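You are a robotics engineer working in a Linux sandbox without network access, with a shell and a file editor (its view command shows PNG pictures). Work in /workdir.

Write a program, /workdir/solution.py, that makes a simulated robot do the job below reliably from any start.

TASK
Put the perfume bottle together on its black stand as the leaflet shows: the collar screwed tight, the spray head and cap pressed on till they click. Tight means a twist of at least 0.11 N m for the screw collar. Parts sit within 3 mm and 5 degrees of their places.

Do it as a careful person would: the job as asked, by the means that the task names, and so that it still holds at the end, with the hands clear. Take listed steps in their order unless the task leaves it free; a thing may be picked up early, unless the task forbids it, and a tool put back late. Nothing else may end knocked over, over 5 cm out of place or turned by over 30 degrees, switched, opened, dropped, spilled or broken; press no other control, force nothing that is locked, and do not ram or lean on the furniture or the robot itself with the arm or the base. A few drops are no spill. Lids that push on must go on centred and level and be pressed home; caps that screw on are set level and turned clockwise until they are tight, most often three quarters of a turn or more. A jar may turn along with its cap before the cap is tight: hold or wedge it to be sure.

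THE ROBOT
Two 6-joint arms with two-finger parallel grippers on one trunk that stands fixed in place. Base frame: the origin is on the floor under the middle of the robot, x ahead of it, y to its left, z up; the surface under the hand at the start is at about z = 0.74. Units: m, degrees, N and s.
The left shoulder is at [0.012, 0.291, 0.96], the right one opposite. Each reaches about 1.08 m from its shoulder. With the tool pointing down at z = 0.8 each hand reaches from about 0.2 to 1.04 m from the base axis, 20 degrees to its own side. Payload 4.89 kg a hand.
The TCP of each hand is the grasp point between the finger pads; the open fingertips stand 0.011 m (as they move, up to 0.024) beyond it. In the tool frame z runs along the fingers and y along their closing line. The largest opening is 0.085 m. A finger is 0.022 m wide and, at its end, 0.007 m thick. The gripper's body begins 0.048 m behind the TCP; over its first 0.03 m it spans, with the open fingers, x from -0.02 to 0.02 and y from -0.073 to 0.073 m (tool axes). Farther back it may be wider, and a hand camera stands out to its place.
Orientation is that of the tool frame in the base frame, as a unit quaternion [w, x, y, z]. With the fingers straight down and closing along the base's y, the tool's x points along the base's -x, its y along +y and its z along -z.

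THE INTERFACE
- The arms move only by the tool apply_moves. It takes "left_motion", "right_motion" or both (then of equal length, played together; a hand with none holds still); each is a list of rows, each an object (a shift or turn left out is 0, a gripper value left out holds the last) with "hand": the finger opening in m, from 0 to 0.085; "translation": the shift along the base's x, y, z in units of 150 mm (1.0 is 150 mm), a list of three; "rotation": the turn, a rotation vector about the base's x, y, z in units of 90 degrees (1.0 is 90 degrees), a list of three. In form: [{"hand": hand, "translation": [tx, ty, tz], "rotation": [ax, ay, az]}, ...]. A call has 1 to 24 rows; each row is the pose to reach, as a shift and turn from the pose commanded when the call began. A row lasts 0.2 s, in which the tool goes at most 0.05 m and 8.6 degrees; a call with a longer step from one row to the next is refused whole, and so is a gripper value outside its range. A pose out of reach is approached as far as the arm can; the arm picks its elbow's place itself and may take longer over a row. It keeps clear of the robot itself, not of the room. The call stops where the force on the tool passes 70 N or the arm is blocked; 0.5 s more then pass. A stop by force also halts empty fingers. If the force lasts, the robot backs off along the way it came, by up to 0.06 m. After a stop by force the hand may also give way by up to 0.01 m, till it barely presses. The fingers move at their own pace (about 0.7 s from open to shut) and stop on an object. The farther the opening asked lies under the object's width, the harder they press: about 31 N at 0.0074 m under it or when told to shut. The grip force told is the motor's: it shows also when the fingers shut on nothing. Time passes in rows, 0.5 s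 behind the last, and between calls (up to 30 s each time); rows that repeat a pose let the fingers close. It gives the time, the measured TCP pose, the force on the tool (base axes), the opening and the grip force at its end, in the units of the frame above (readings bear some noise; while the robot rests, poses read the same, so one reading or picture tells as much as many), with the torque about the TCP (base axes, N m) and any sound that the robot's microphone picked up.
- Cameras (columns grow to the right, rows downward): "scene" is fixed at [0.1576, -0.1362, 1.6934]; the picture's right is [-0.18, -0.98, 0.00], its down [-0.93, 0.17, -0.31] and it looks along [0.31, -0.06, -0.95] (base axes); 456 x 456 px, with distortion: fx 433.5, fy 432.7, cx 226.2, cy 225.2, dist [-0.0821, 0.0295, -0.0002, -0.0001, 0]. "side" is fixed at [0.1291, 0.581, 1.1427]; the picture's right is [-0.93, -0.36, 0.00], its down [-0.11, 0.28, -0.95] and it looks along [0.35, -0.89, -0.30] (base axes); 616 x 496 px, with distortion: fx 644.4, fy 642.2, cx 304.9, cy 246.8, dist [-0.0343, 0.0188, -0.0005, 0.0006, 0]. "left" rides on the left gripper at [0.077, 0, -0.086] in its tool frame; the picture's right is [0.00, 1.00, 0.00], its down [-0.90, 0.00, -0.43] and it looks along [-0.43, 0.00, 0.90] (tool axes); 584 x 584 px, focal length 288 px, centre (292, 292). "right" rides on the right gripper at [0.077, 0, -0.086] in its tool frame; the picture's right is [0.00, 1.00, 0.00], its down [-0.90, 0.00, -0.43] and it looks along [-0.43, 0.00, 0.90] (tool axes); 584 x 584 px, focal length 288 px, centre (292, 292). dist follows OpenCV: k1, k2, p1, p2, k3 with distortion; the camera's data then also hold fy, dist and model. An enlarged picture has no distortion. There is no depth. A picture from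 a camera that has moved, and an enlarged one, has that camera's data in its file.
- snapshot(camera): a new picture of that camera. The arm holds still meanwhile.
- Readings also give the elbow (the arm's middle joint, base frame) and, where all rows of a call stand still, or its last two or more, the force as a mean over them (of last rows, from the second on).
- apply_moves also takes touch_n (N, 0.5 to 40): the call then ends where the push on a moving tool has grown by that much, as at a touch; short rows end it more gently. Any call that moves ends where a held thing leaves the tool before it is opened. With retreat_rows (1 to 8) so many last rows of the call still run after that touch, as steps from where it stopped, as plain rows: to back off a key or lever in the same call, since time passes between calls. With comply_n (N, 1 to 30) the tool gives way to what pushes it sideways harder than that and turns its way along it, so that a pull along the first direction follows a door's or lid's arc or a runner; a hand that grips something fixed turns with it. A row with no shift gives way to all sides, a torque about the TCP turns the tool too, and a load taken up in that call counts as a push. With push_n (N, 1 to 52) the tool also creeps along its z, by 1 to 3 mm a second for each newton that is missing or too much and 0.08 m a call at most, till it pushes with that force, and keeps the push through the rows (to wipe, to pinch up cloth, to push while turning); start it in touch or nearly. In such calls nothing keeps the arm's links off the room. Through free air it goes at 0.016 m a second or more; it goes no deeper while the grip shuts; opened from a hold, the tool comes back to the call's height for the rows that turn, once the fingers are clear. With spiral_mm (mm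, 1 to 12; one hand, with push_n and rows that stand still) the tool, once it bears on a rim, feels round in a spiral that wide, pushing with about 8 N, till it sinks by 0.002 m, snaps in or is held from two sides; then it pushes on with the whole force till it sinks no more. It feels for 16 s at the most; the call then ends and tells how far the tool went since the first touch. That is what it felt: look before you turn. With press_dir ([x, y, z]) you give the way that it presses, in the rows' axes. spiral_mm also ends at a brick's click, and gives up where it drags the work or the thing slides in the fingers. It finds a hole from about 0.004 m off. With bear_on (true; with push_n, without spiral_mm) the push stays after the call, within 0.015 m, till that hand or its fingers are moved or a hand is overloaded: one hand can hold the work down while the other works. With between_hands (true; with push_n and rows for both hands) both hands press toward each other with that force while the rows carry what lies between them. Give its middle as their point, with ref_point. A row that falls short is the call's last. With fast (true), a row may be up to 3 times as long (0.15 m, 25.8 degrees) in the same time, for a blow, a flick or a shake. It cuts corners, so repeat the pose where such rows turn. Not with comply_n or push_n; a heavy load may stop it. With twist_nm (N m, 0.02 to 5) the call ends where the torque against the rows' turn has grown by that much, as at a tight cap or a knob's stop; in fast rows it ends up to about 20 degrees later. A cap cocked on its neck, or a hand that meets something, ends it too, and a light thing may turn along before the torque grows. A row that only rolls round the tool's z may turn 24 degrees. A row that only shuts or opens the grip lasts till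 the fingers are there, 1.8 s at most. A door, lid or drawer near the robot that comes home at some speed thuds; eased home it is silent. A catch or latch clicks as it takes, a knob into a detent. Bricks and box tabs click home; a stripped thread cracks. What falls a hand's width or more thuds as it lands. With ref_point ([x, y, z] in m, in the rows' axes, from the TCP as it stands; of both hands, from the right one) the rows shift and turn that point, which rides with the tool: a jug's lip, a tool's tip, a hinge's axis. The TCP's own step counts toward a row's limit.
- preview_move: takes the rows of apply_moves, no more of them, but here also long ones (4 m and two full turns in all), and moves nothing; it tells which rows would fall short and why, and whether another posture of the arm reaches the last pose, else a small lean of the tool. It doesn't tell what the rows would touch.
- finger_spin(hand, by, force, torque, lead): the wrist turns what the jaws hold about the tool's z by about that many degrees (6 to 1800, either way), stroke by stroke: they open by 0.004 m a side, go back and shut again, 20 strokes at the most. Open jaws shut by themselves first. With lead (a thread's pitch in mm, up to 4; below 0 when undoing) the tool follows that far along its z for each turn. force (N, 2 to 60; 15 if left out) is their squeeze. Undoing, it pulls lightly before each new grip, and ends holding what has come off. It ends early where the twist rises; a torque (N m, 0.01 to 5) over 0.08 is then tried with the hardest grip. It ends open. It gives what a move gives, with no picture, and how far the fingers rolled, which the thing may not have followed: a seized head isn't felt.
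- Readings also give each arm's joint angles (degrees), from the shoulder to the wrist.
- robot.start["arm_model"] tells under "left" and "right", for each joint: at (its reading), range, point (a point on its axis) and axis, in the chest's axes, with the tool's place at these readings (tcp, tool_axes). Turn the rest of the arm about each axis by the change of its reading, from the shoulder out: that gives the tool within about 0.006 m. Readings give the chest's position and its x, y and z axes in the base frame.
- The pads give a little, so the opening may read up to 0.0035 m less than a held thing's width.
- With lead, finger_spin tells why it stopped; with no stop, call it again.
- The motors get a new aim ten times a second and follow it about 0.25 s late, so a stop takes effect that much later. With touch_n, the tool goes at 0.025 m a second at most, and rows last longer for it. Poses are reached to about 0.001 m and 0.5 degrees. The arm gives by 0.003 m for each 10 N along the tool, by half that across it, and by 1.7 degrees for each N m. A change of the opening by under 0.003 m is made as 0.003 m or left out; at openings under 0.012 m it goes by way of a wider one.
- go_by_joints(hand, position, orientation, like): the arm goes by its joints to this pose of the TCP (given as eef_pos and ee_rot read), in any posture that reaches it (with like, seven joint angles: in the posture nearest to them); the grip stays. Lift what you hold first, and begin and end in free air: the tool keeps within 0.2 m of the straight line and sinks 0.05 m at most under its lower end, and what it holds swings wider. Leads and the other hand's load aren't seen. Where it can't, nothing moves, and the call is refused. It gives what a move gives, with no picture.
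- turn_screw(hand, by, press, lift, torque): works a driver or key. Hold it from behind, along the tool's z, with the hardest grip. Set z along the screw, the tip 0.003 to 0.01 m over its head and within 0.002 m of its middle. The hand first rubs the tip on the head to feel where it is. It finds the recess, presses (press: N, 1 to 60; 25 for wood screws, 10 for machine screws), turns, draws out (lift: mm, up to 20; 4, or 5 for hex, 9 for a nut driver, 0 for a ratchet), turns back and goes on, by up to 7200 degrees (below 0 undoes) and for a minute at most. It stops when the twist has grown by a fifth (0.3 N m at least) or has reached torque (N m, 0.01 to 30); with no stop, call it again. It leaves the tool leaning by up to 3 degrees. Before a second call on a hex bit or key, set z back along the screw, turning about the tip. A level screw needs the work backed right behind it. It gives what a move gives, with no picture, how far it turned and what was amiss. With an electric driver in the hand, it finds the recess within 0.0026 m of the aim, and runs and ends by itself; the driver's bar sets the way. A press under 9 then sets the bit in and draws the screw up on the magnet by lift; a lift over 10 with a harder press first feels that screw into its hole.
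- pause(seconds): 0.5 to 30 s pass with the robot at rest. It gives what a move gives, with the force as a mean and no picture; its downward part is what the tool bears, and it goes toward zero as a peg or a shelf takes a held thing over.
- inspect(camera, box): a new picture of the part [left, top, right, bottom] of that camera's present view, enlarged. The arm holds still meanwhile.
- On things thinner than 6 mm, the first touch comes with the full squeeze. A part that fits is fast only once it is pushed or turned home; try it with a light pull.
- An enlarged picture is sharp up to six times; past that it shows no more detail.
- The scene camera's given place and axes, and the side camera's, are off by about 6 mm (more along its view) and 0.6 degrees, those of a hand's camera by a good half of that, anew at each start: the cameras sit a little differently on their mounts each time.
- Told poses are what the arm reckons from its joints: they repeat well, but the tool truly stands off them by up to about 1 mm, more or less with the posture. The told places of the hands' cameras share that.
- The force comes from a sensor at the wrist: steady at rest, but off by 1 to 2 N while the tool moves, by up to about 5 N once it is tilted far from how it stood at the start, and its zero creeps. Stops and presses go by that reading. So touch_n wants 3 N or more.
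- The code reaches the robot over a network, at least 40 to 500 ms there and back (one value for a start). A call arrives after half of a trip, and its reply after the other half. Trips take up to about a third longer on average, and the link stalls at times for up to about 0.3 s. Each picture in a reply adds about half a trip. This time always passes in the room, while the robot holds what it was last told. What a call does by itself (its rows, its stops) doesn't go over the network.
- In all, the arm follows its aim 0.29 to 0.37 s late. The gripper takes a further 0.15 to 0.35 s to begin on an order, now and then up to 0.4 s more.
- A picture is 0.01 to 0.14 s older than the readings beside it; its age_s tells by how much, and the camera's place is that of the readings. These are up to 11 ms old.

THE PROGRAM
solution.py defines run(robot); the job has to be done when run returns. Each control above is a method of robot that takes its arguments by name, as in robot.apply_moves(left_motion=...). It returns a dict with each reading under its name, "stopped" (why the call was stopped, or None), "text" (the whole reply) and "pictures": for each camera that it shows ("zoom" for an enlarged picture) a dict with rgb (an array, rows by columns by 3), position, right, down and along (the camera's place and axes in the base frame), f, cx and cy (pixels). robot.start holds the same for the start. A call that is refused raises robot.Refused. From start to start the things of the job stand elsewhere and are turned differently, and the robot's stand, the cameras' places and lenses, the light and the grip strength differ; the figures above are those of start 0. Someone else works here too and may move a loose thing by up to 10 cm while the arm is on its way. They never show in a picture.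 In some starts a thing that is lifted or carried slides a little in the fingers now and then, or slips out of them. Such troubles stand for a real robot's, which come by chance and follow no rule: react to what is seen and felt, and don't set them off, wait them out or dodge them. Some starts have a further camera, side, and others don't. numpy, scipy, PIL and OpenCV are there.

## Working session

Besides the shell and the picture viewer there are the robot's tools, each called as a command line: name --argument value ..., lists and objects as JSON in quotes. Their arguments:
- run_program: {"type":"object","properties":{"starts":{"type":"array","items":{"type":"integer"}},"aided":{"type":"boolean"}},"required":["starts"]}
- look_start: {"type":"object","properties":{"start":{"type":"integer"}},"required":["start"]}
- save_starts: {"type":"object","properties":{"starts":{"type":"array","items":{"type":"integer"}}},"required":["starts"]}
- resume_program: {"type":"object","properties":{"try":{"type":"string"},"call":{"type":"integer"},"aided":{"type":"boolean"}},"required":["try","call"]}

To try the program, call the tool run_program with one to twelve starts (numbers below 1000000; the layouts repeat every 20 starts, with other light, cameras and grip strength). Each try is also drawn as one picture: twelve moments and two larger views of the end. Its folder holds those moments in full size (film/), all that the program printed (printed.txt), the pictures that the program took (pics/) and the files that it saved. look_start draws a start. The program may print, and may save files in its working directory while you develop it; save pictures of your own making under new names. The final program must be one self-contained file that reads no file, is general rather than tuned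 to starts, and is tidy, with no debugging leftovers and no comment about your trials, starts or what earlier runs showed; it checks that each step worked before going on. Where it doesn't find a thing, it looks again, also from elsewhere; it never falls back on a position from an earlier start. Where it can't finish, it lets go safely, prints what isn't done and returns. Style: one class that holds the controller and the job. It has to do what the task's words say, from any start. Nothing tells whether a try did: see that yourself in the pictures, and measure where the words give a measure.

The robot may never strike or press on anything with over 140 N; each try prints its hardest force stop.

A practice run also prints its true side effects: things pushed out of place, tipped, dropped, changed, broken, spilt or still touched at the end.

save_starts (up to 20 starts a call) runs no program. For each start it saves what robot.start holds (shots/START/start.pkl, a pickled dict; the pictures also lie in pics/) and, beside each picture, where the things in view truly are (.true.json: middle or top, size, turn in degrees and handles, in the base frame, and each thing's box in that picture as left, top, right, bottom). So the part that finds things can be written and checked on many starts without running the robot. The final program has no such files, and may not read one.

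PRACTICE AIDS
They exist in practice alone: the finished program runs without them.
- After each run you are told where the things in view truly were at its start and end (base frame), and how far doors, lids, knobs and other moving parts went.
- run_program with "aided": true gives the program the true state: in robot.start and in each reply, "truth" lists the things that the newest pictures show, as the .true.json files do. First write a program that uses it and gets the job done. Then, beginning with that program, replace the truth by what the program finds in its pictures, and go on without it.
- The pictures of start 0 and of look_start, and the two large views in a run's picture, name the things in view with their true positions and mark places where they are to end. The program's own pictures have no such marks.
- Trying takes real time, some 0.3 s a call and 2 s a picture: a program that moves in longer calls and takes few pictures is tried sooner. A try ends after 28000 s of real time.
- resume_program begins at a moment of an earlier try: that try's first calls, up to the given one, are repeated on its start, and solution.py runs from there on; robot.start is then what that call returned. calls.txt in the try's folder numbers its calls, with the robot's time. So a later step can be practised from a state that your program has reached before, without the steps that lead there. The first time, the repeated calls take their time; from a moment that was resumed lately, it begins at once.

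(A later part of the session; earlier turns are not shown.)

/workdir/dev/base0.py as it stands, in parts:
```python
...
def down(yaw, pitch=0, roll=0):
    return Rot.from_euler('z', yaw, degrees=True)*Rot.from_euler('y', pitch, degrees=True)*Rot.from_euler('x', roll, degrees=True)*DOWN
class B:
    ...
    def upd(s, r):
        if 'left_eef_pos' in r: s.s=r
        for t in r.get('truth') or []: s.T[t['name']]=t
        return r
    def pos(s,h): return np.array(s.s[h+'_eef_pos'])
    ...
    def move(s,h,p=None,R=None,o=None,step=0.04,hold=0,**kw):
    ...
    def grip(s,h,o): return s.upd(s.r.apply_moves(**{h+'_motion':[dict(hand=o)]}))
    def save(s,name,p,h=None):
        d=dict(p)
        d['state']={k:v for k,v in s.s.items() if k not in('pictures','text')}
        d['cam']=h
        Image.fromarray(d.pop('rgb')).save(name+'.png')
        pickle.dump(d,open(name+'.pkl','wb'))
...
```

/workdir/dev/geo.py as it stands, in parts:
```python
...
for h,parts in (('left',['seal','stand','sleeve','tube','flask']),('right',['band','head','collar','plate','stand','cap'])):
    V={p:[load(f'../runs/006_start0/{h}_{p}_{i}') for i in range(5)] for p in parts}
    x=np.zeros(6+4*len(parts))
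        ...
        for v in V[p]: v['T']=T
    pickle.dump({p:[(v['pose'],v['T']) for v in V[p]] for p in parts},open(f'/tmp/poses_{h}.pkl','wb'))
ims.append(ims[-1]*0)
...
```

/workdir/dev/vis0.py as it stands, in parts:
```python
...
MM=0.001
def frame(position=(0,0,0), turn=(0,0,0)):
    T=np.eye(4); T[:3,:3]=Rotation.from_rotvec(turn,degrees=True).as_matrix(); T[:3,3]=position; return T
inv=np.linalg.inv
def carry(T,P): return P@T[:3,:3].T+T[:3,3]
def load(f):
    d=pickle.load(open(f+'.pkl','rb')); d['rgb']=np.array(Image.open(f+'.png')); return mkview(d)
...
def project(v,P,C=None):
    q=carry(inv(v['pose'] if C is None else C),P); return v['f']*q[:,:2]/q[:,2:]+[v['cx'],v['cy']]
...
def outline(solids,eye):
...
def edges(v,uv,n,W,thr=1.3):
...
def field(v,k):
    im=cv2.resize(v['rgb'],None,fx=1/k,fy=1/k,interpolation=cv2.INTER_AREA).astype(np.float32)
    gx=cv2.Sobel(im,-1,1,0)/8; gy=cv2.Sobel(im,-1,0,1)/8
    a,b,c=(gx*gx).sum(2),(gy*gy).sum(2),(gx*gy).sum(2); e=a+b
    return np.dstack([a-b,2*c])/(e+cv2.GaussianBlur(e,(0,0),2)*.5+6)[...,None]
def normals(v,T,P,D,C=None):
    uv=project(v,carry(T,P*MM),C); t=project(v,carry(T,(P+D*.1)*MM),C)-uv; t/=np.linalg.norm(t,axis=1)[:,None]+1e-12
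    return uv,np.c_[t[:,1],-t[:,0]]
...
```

View /tmp/a.png

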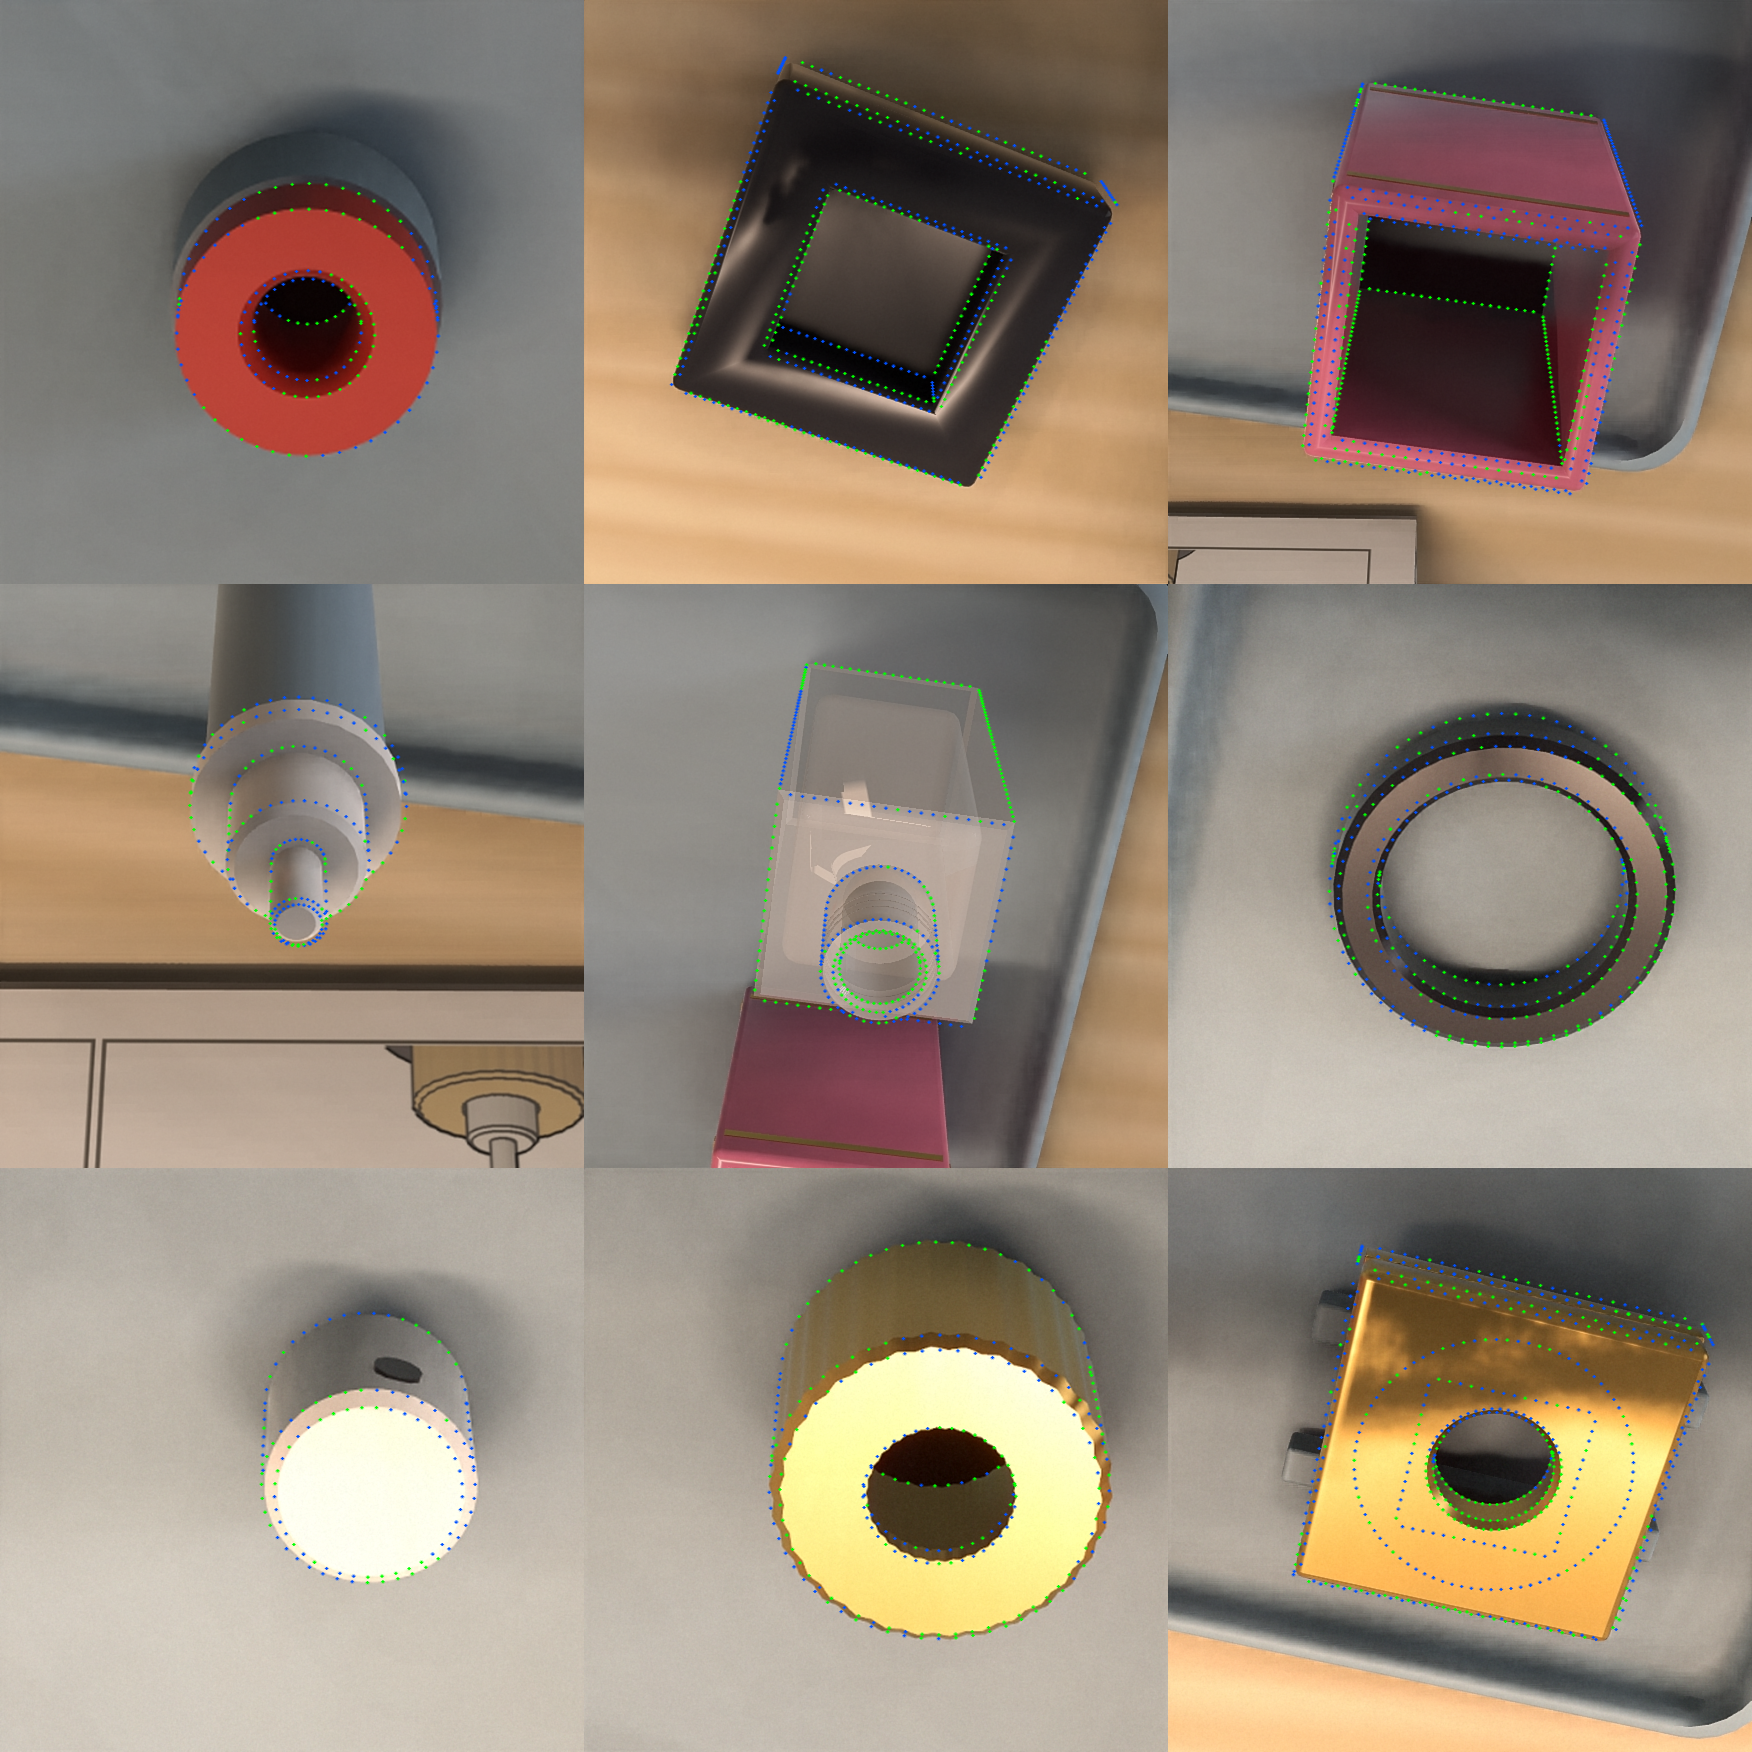

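```bash
cd /workdir/dev && cat > geo2.py <<'EOF'
from vis0 import *
G={
'stand':[('square',[(0,1),(33,1),(33,18.8),(31.8,20),(18.6,20),(17.4,18.8),(17.4,8),(0,8)])],
'flask':[('square',[(0,0),(17,0),(17,71),(0,71)]),('round',[(5.5,71),(7.8,71),(7.8,89),(6.3,89),(5.5,88)])],
'sleeve':[('square',[(17.5,1),(21.5,1),(21.5,58.5),(20.3,60),(18.7,60),(17.5,58.5)])],
'seal':[('round',[(3.3,0),(5.2,0),(5.2,6),(8,6),(8,11),(4.1,11),(3.3,10.2)])],
'tube':[('round',[(0,84),(7.8,84),(7.8,86),(5,86),(5,95),(1.9,95),(1.9,101.3),(1.3,102),(0,102)])],
'plate':[('square',[(22,0),(25,0),(25,4),(22,4)]),('square',[(12,4),(25,4),(25,10.2),(24.2,11),(12,11)]),('round',[(8.7,5),(8.7,10),(9.7,11),(20,11),(20,5)])],
'collar':[('round',[(8.7,0),(12.3,0),(12.3,18.2),(11.5,19),(5.5,19),(5.5,17),(8.7,17)])],
'head':[('round',[(0,0),(6.5,0),(6.5,12.2),(5.7,13),(0,13)])],
'cap':[('round',[(0,0),(17,0),(17,37),(14,39.6),(9,39.6),(9,40),(0,40)])],
'band':[('round',[(13,1),(18,0),(18,6),(17,7),(14,7),(13,6)])],
}
Z={'stand':.74,'plate':.751,'seal':.747,'tube':.75}
G={k:[(a,np.array(b,float)) for a,b in v] for k,v in G.items()}
tiles=[]
for h in ('left','right'):
  for p,L in pickle.load(open(f'/tmp/poses_{h}.pkl','rb')).items():
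    V=[load(f'../runs/006_start0/{h}_{p}_{i}') for i in range(5)]
    g=[(a,b.copy()) for a,b in G[p]]; idx={(si,vi):k for k,(si,vi) in enumerate((si,vi) for si,(a,b) in enumerate(g) for vi in range(len(b)))}
    x=np.zeros(3+3*5+2*len(idx)); prior=np.r_[1/3,1/3,1/2,[1/.12]*15,[1/.7]*(2*len(idx))]
    T0=L[0][1].copy(); T0[2,3]=Z.get(p,.744)
    def PT(x): return frame([x[0]*MM,x[1]*MM,0])@T0@frame(turn=(0,0,x[2]))
    for W in [6,5,4,4,3,3,2,2,2,2]:
        A=[np.diag(prior)];B=[-prior*x]; sup=np.zeros((len(idx),2))
        for (si,vi),k in idx.items(): g[si][1][vi]=G[p][si][1][vi]+x[18+2*k:20+2*k]
        for i,(v,(C,_)) in enumerate(zip(V,L)):
            v['pose']=frame(x[3+3*i:6+3*i]*MM)@C; T=PT(x)
            P,D,I,U=outline(g,carry(inv(T),v['pose'][:3,3])/MM); m=I[:,2]==0; P,D,I,U=P[m],D[m],I[m],U[m]
            uv,n=normals(v,T,P,D); scale=v['f']*MM/np.linalg.norm(v['pose'][:3,3]-carry(T,P.mean(0)*MM))
            Wp=max(1.5,W*scale/10); o,w=edges(v,uv,n,Wp); w=w/(1+(o/(Wp/1.5))**2)**2
            J=np.zeros((len(o),len(x)))
            for k in [0,1,2]+list(range(3+3*i,6+3*i)):
                y=x.copy(); y[k]+=.01; J[:,k]=((project(v,carry(PT(y),P*MM),frame(y[3+3*i:6+3*i]*MM)@C)-uv)*n).sum(1)/.01
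            ks=np.array([idx[a,b] for a,b,c in I]); r=np.arange(len(o))
            J[r,18+2*ks]=((project(v,carry(T,(P+U*.01)*MM))-uv)*n).sum(1)/.01
            J[r,19+2*ks]=((project(v,carry(T,(P+[0,0,.01])*MM))-uv)*n).sum(1)/.01
            np.add.at(sup[:,0],ks,w); np.add.at(sup[:,1],ks,1)
            w=np.sqrt(w)/scale/0.15; A.append(J*w[:,None]);B.append(o*w)
        x+=np.linalg.lstsq(np.vstack(A),np.hstack(B),rcond=None)[0]
    print(h,p,(PT(x)[:2,3]*1000).round(2),'viewoff',x[3:18].std().round(2),' '.join(f"{'|' if vi==0 else ''}({g[si][1][vi][0]:.2f},{g[si][1][vi][1]:.2f}):{sup[k,0]/sup[k,1]:.2f}" for (si,vi),k in idx.items() if sup[k,1]>10))
    T=PT(x)
    for kind in sorted(set(a for a,b in g)):
        if (p,kind) not in [('stand','square'),('sleeve','square'),('plate','square'),('plate','round'),('flask','round'),('tube','round')] : continue
        b=np.vstack([b for a,b in g if a==kind]); rm=min(b[:,0].max(),10 if kind=='round' else 99)+2; zm=round(b[:,1].max())+2
        rm=round(rm); rr,zz=np.meshgrid(np.arange(rm-19,rm,.1)[:190],np.arange(zm,zm-24,-.1)[:240]); acc=0
        if kind=='round': a=np.linspace(0,2*np.pi,40,endpoint=False); u=np.c_[np.cos(a),np.sin(a),0*a]; t=np.c_[-np.sin(a),np.cos(a),0*a]
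        else:
            s=np.linspace(-.8,.8,10); q=np.concatenate([(1+1j*s)*1j**k for k in range(4)]); w=np.repeat([1j**(k+1) for k in range(4)],len(s)); u=np.c_[q.real,q.imag,0*q.real]; t=np.c_[w.real,w.imag,0*w.real]
        for v in V:
            F=field(v,1)
            for ui,ti in zip(u,t):
                P=rr.reshape(-1,1)*ui+zz.reshape(-1,1)*[0,0,1]; uv=project(v,carry(T,P*MM)).astype(np.float32).reshape(*rr.shape,2); m=normals(v,T,P[:1],ti[None])[1][0]
                acc=acc+cv2.remap(F,uv[...,0],uv[...,1],1)@[m[0]**2-m[1]**2,2*m[0]*m[1]]
        im=cv2.resize(cv2.applyColorMap(np.uint8(np.clip(acc/acc.max(),0,1)*255),cv2.COLORMAP_INFERNO)[...,::-1],None,fx=2,fy=2)
        for r in range(rm-18,rm,2): cv2.putText(im,str(r),(int((r-rm+19)*20)-6,470),0,.35,(0,255,255)); im[474:,int((r-rm+19)*20)]=255
        for z in range(zm-22,zm,2): cv2.putText(im,str(z),(8,int((zm-z)*20)+4),0,.35,(0,255,255)); im[int((zm-z)*20),:6]=255
        for r,z in b: cv2.circle(im,(int((r-rm+19)*20),int((zm-z)*20)),3,(0,255,0),1)
        cv2.putText(im,p+kind,(100,14),0,.5,(0,255,255)); tiles.append(im)
tiles.append(tiles[0]*0)
Image.fromarray(np.vstack([np.hstack(tiles[:4]),np.hstack(tiles[4:8])])).save('/tmp/a.png')
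EOF
time python3 geo2.py
```

```text
left seal [470.99  12.5 ] viewoff 0.08 |(3.35,0.02):0.67 (4.94,0.32):0.21 (7.97,6.05):0.76 (7.99,11.06):0.84 (4.15,11.08):0.78 (3.27,9.84):0.62
left stand [ 500.97 -117.95] viewoff 0.16 (32.98,1.11):0.28 (32.75,18.25):0.70 (32.74,18.58):0.71 (18.49,19.91):0.46 (17.26,18.24):0.48 (17.55,7.75):0.31
left sleeve [561.59  95.52] viewoff 0.14 |(17.52,0.89):0.63 (21.51,1.35):0.67 (21.40,58.71):0.61 (20.16,60.46):0.15 (18.81,60.28):0.38 (17.49,58.66):0.82
left tube [548.27   1.64] viewoff 0.12 (7.75,83.96):0.84 (7.75,87.01):0.75 (4.88,86.39):0.36 (4.98,94.37):0.68 (1.80,94.98):0.65 (1.83,101.32):0.47 (1.31,101.97):0.70
left flask [484.27 106.63] viewoff 0.09 (17.04,1.22):0.54 (17.04,70.99):0.70 (0.00,71.00):0.00 |(5.57,71.81):0.58 (8.14,71.92):0.59 (7.67,88.96):0.67 (6.24,88.95):0.53 (5.52,88.12):0.58
right band [ 408.38 -401.46] viewoff 0.13 |(12.90,1.40):0.50 (17.79,-0.36):0.29 (17.84,6.39):0.67 (16.86,7.38):0.56 (13.74,7.39):0.58 (12.95,6.55):0.60
right head [ 418.91 -352.3 ] viewoff 0.15 (6.40,0.30):0.59 (6.48,12.39):0.83 (5.67,13.18):0.68
right collar [ 432.3  -299.13] viewoff 0.14 |(8.56,0.85):0.64 (12.16,0.06):0.55 (12.30,18.55):0.69 (11.52,19.38):0.56 (5.35,19.38):0.83 (5.36,17.61):0.56
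right plate [ 508.98 -330.84] viewoff 0.11 (24.57,-0.04):0.76 (24.64,4.22):0.47 (24.64,4.22):0.47 (24.59,9.50):0.53 (24.22,10.83):0.42 (11.90,10.80):0.05 |(8.56,4.59):0.81 (8.60,9.94):0.67 (9.57,10.96):0.83 (19.99,11.21):0.05
right stand [ 501.46 -118.17] viewoff 0.14 (32.66,0.86):0.33 (32.65,18.03):0.56 (32.35,19.55):0.53 (18.42,19.97):0.48 (17.22,18.38):0.52 (17.39,8.46):0.41
right cap [ 493.17 -384.61] viewoff 0.05 (16.92,0.30):0.32 (16.88,36.62):0.34 (13.88,39.59):0.32 (8.94,39.88):0.31 (8.94,39.89):0.31
real	0m7.564s
user	0m10.933s
sys	0m0.060s
```

View /tmp/a.png

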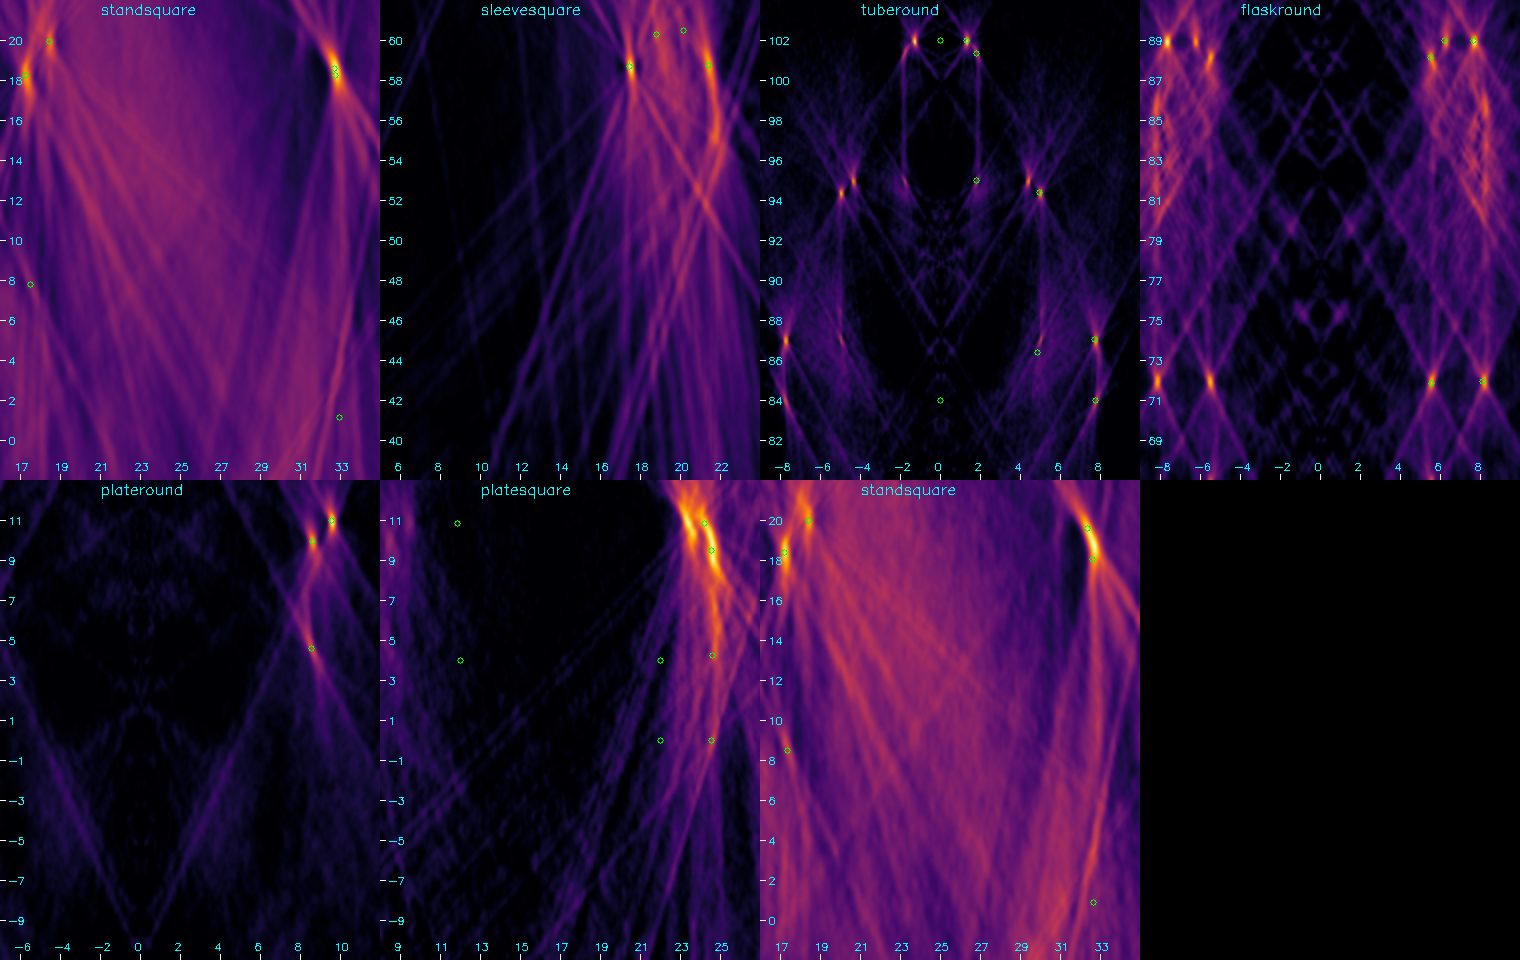

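```bash
cd /workdir/dev
cat > e4.py <<'EOF'
def ext(o): return np.interp(o*1000,[0,13,25,36.5,50,66,85],[24,24.5,23.8,23,21,17.5,10.9])/1000
def run(robot):
    b=B(robot); h='left'
    def rows(L,**kw): return b.upd(robot.apply_moves(left_motion=L,**kw))
    for n,w,top in (('lacquer sleeve',0.043,0.804),('glass flask',0.034,0.816)):
      for depth,mode in [(19,'one'),(19,'two'),(19,'ramp'),(33,'one'),(33,'two'),(33,'ramp'),(42,'one'),(42,'two'),(42,'ramp')]:
        for off in (0,0.001):
            if n=='glass flask' and (mode=='ramp' or off==0): continue
            b.upd(robot.snapshot(camera='scene')); t=b.T[n]; P=np.array(t['centre']); R=down(t['yaw']+90)
            if np.linalg.norm(b.pos(h)[:2]-P[:2])>0.005:
                b.move(h,[*b.pos(h)[:2],0.92]); b.move(h,[P[0],P[1],0.92],R,o=w+0.016)
            b.move(h,[P[0],P[1]+off,top-depth/1000+ext(w)],R,hold=1)
            if mode=='two': b.grip(h,w+0.003)
            if mode=='ramp': rows([dict(hand=w+d,translation=[0,0,1e-4*i]) for i,d in enumerate((0.011,0.008,0.005,0.002,-0.001))])
            b.grip(h,0)
            s=b.s
            b.upd(robot.snapshot(camera='left')); u=b.T[n]
            print(n,depth,mode,off,s['left_opening'],s['left_gripper_force'],s['left_force'],t['centre'],u['centre'],u['yaw'],u['tilt'])
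            b.grip(h,w+0.016)
EOF
cat base0.py e4.py > ../solution.py
```

```text
(no output)
```

run_program --starts '[0]' --aided true

```text
start 0: the program ran to its end; ended at 141 s after 139 calls; force stops 0; side effects: none; picture: runs/007_start0/film.png
truly, at the start (base frame, m): perfume stand middle [0.501, -0.118, 0.75], turned -111.0 degrees; glass flask middle [0.484, 0.107, 0.788], turned -98.0 degrees; lacquer sleeve middle [0.561, 0.096, 0.774], turned -98.0 degrees; square shoulder plate middle [0.509, -0.331, 0.756], turned -104.0 degrees; neck seal middle [0.471, 0.013, 0.752], turned -98.0 degrees; pump with its dip tube middle [0.548, 0.002, 0.801], turned -98.0 degrees; neck band middle [0.408, -0.401, 0.747], turned -104.0 degrees; screw collar middle [0.432, -0.299, 0.754], turned -104.0 degrees; spray head middle [0.419, -0.352, 0.75], turned -104.0 degrees; round perfume cap middle [0.488, -0.414, 0.764], turned -104.0 degrees; bottle tray middle [0.516, 0.057, 0.787], turned -98.0 degrees; perfume leaflet middle [0.723, -0.124, 0.873], turned -90.0 degrees; trim tray middle [0.461, -0.358, 0.747], turned -104.0 degrees
truly, at the end (base frame, m): perfume stand middle [0.501, -0.118, 0.75], turned -111.0 degrees; glass flask middle [0.485, 0.111, 0.788], turned -98.0 degrees; lacquer sleeve middle [0.563, 0.106, 0.774], turned -98.0 degrees; square shoulder plate middle [0.509, -0.331, 0.756], turned -104.0 degrees; neck seal middle [0.471, 0.013, 0.752], turned -98.0 degrees; pump with its dip tube middle [0.548, 0.002, 0.801], turned -98.0 degrees; neck band middle [0.408, -0.401, 0.747], turned -104.0 degrees; screw collar middle [0.432, -0.299, 0.754], turned -104.0 degrees; spray head middle [0.419,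 -0.352, 0.75], turned -104.0 degrees; round perfume cap middle [0.488, -0.414, 0.764], turned -104.0 degrees; bottle tray middle [0.516, 0.057, 0.787], turned -98.0 degrees; perfume leaflet middle [0.723, -0.124, 0.873], turned -90.0 degrees; trim tray middle [0.461, -0.358, 0.747], turned -104.0 degrees
0.561, 0.096, 0.774] [0.561, 0.096, 0.774] -98.0 0
lacquer sleeve 19 one 0.001 0.0431 30.6 [0.0, -0.1, 0.0] [0.561, 0.096, 0.774] [0.562, 0.097, 0.774] -98.0 1
lacquer sleeve 19 two 0 0.0431 30.4 [0.1, -0.4, -0.2] [0.562, 0.097, 0.774] [0.562, 0.097, 0.774] -98.0 0
lacquer sleeve 19 two 0.001 0.0428 30.7 [0.3, -0.2, 0.3] [0.562, 0.097, 0.774] [0.562, 0.099, 0.774] -98.0 1
lacquer sleeve 19 ramp 0 0.0428 27.5 [-0.1, 0.0, 0.1] [0.562, 0.099, 0.774] [0.562, 0.099, 0.774] -98.0 0
lacquer sleeve 19 ramp 0.001 0.0428 28.6 [-0.2, -0.2, 0.3] [0.562, 0.099, 0.774] [0.562, 0.1, 0.774] -98.0 0
lacquer sleeve 33 one 0 0.0431 30.6 [0.3, -0.1, 0.5] [0.562, 0.1, 0.774] [0.562, 0.1, 0.774] -98.0 0
lacquer sleeve 33 one 0.001 0.0428 30.5 [-0.2, 0.1, -0.1] [0.562, 0.1, 0.774] [0.562, 0.101, 0.774] -98.0 0
lacquer sleeve 33 two 0 0.0431 31.0 [-0.4, -0.3, 0.3] [0.562, 0.101, 0.774] [0.562, 0.101, 0.774] -98.0 0
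lacquer sleeve 33 two 0.001 0.0428 30.4 [0.3, -0.2, -0.3] [0.562, 0.101, 0.774] [0.562, 0.102, 0.774] -98.0 0
lacquer sleeve 33 ramp 0 0.0431 28.1 [-0.2, -0.2, 0.5] [0.562, 0.102, 0.774] [0.562, 0.102, 0.774] -98.0 0
lacquer sleeve 33 ramp 0.001 0.0428 28.6 [0.1, 0.1, 0.8] [0.562, 0.102, 0.774] [0.562, 0.103, 0.774] -98.0 0
lacquer sleeve 42 one 0 0.0431 30.2 [0.6, 0.3, 0.3] [0.562, 0.103, 0.774] [0.562, 0.103, 0.774] -98.0 0
lacquer sleeve 42 one 0.001 0.0428 31.0 [-0.3, 0.2, -0.1] [0.562, 0.103, 0.774] [0.562, 0.104, 0.774] -98.0 0
lacquer sleeve 42 two 0 0.0431 30.7 [0.0, 0.2, 0.5] [0.562, 0.104, 0.774] [0.562, 0.104, 0.774] -98.0 0
lacquer sleeve 42 two 0.001 0.0428 30.5 [0.1, -0.4, 3.2] [0.562, 0.104, 0.774] [0.562, 0.105, 0.774] -98.0 0
lacquer sleeve 42 ramp 0 0.0428 28.0 [0.3, 0.8, 0.4] [0.562, 0.105, 0.774] [0.563, 0.105, 0.774] -98.0 0
lacquer sleeve 42 ramp 0.001 0.0428 28.3 [0.5, 0.4, 0.4] [0.563, 0.105, 0.774] [0.563, 0.106, 0.774] -98.0 0
glass flask 19 one 0.001 0.0344 31.6 [0.8, 0.4, 0.4] [0.484, 0.107, 0.788] [0.484, 0.108, 0.789] -98.0 0
glass flask 19 two 0.001 0.034 30.9 [0.7, -0.5, 0.6] [0.484, 0.107, 0.788] [0.484, 0.108, 0.789] -98.0 0
glass flask 33 one 0.001 0.034 30.5 [0.5, -0.1, 0.1] [0.484, 0.107, 0.788] [0.484, 0.108, 0.789] -98.0 0
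glass flask 33 two 0.001 0.0344 30.9 [-0.2, 0.2, 0.4] [0.484, 0.108, 0.788] [0.485, 0.109, 0.789] -98.0 1
glass flask 42 one 0.001 0.034 30.6 [0.0, 0.1, 0.9] [0.485, 0.109, 0.788] [0.485, 0.11, 0.788] -98.0 0
glass flask 42 two 0.001 0.034 30.4 [0.1, -0.1, 0.5] [0.485, 0.11, 0.788] [0.485, 0.111, 0.789] -98.0 0
```

```bash
cd /workdir; cat runs/007_start0/printed.txt
```

```text
lacquer sleeve 19 one 0 0.0431 30.3 [0.0, 0.2, 0.3] [0.561, 0.096, 0.774] [0.561, 0.096, 0.774] -98.0 0
lacquer sleeve 19 one 0.001 0.0431 30.6 [0.0, -0.1, 0.0] [0.561, 0.096, 0.774] [0.562, 0.097, 0.774] -98.0 1
lacquer sleeve 19 two 0 0.0431 30.4 [0.1, -0.4, -0.2] [0.562, 0.097, 0.774] [0.562, 0.097, 0.774] -98.0 0
lacquer sleeve 19 two 0.001 0.0428 30.7 [0.3, -0.2, 0.3] [0.562, 0.097, 0.774] [0.562, 0.099, 0.774] -98.0 1
lacquer sleeve 19 ramp 0 0.0428 27.5 [-0.1, 0.0, 0.1] [0.562, 0.099, 0.774] [0.562, 0.099, 0.774] -98.0 0
lacquer sleeve 19 ramp 0.001 0.0428 28.6 [-0.2, -0.2, 0.3] [0.562, 0.099, 0.774] [0.562, 0.1, 0.774] -98.0 0
lacquer sleeve 33 one 0 0.0431 30.6 [0.3, -0.1, 0.5] [0.562, 0.1, 0.774] [0.562, 0.1, 0.774] -98.0 0
lacquer sleeve 33 one 0.001 0.0428 30.5 [-0.2, 0.1, -0.1] [0.562, 0.1, 0.774] [0.562, 0.101, 0.774] -98.0 0
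lacquer sleeve 33 two 0 0.0431 31.0 [-0.4, -0.3, 0.3] [0.562, 0.101, 0.774] [0.562, 0.101, 0.774] -98.0 0
lacquer sleeve 33 two 0.001 0.0428 30.4 [0.3, -0.2, -0.3] [0.562, 0.101, 0.774] [0.562, 0.102, 0.774] -98.0 0
lacquer sleeve 33 ramp 0 0.0431 28.1 [-0.2, -0.2, 0.5] [0.562, 0.102, 0.774] [0.562, 0.102, 0.774] -98.0 0
lacquer sleeve 33 ramp 0.001 0.0428 28.6 [0.1, 0.1, 0.8] [0.562, 0.102, 0.774] [0.562, 0.103, 0.774] -98.0 0
lacquer sleeve 42 one 0 0.0431 30.2 [0.6, 0.3, 0.3] [0.562, 0.103, 0.774] [0.562, 0.103, 0.774] -98.0 0
lacquer sleeve 42 one 0.001 0.0428 31.0 [-0.3, 0.2, -0.1] [0.562, 0.103, 0.774] [0.562, 0.104, 0.774] -98.0 0
lacquer sleeve 42 two 0 0.0431 30.7 [0.0, 0.2, 0.5] [0.562, 0.104, 0.774] [0.562, 0.104, 0.774] -98.0 0
lacquer sleeve 42 two 0.001 0.0428 30.5 [0.1, -0.4, 3.2] [0.562, 0.104, 0.774] [0.562, 0.105, 0.774] -98.0 0
lacquer sleeve 42 ramp 0 0.0428 28.0 [0.3, 0.8, 0.4] [0.562, 0.105, 0.774] [0.563, 0.105, 0.774] -98.0 0
lacquer sleeve 42 ramp 0.001 0.0428 28.3 [0.5, 0.4, 0.4] [0.563, 0.105, 0.774] [0.563, 0.106, 0.774] -98.0 0
glass flask 19 one 0.001 0.0344 31.6 [0.8, 0.4, 0.4] [0.484, 0.107, 0.788] [0.484, 0.108, 0.789] -98.0 0
glass flask 19 two 0.001 0.034 30.9 [0.7, -0.5, 0.6] [0.484, 0.107, 0.788] [0.484, 0.108, 0.789] -98.0 0
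glass flask 33 one 0.001 0.034 30.5 [0.5, -0.1, 0.1] [0.484, 0.107, 0.788] [0.484, 0.108, 0.789] -98.0 0
glass flask 33 two 0.001 0.0344 30.9 [-0.2, 0.2, 0.4] [0.484, 0.108, 0.788] [0.485, 0.109, 0.789] -98.0 1
glass flask 42 one 0.001 0.034 30.6 [0.0, 0.1, 0.9] [0.485, 0.109, 0.788] [0.485, 0.11, 0.788] -98.0 0
glass flask 42 two 0.001 0.034 30.4 [0.1, -0.1, 0.5] [0.485, 0.11, 0.788] [0.485, 0.111, 0.789] -98.0 0
```

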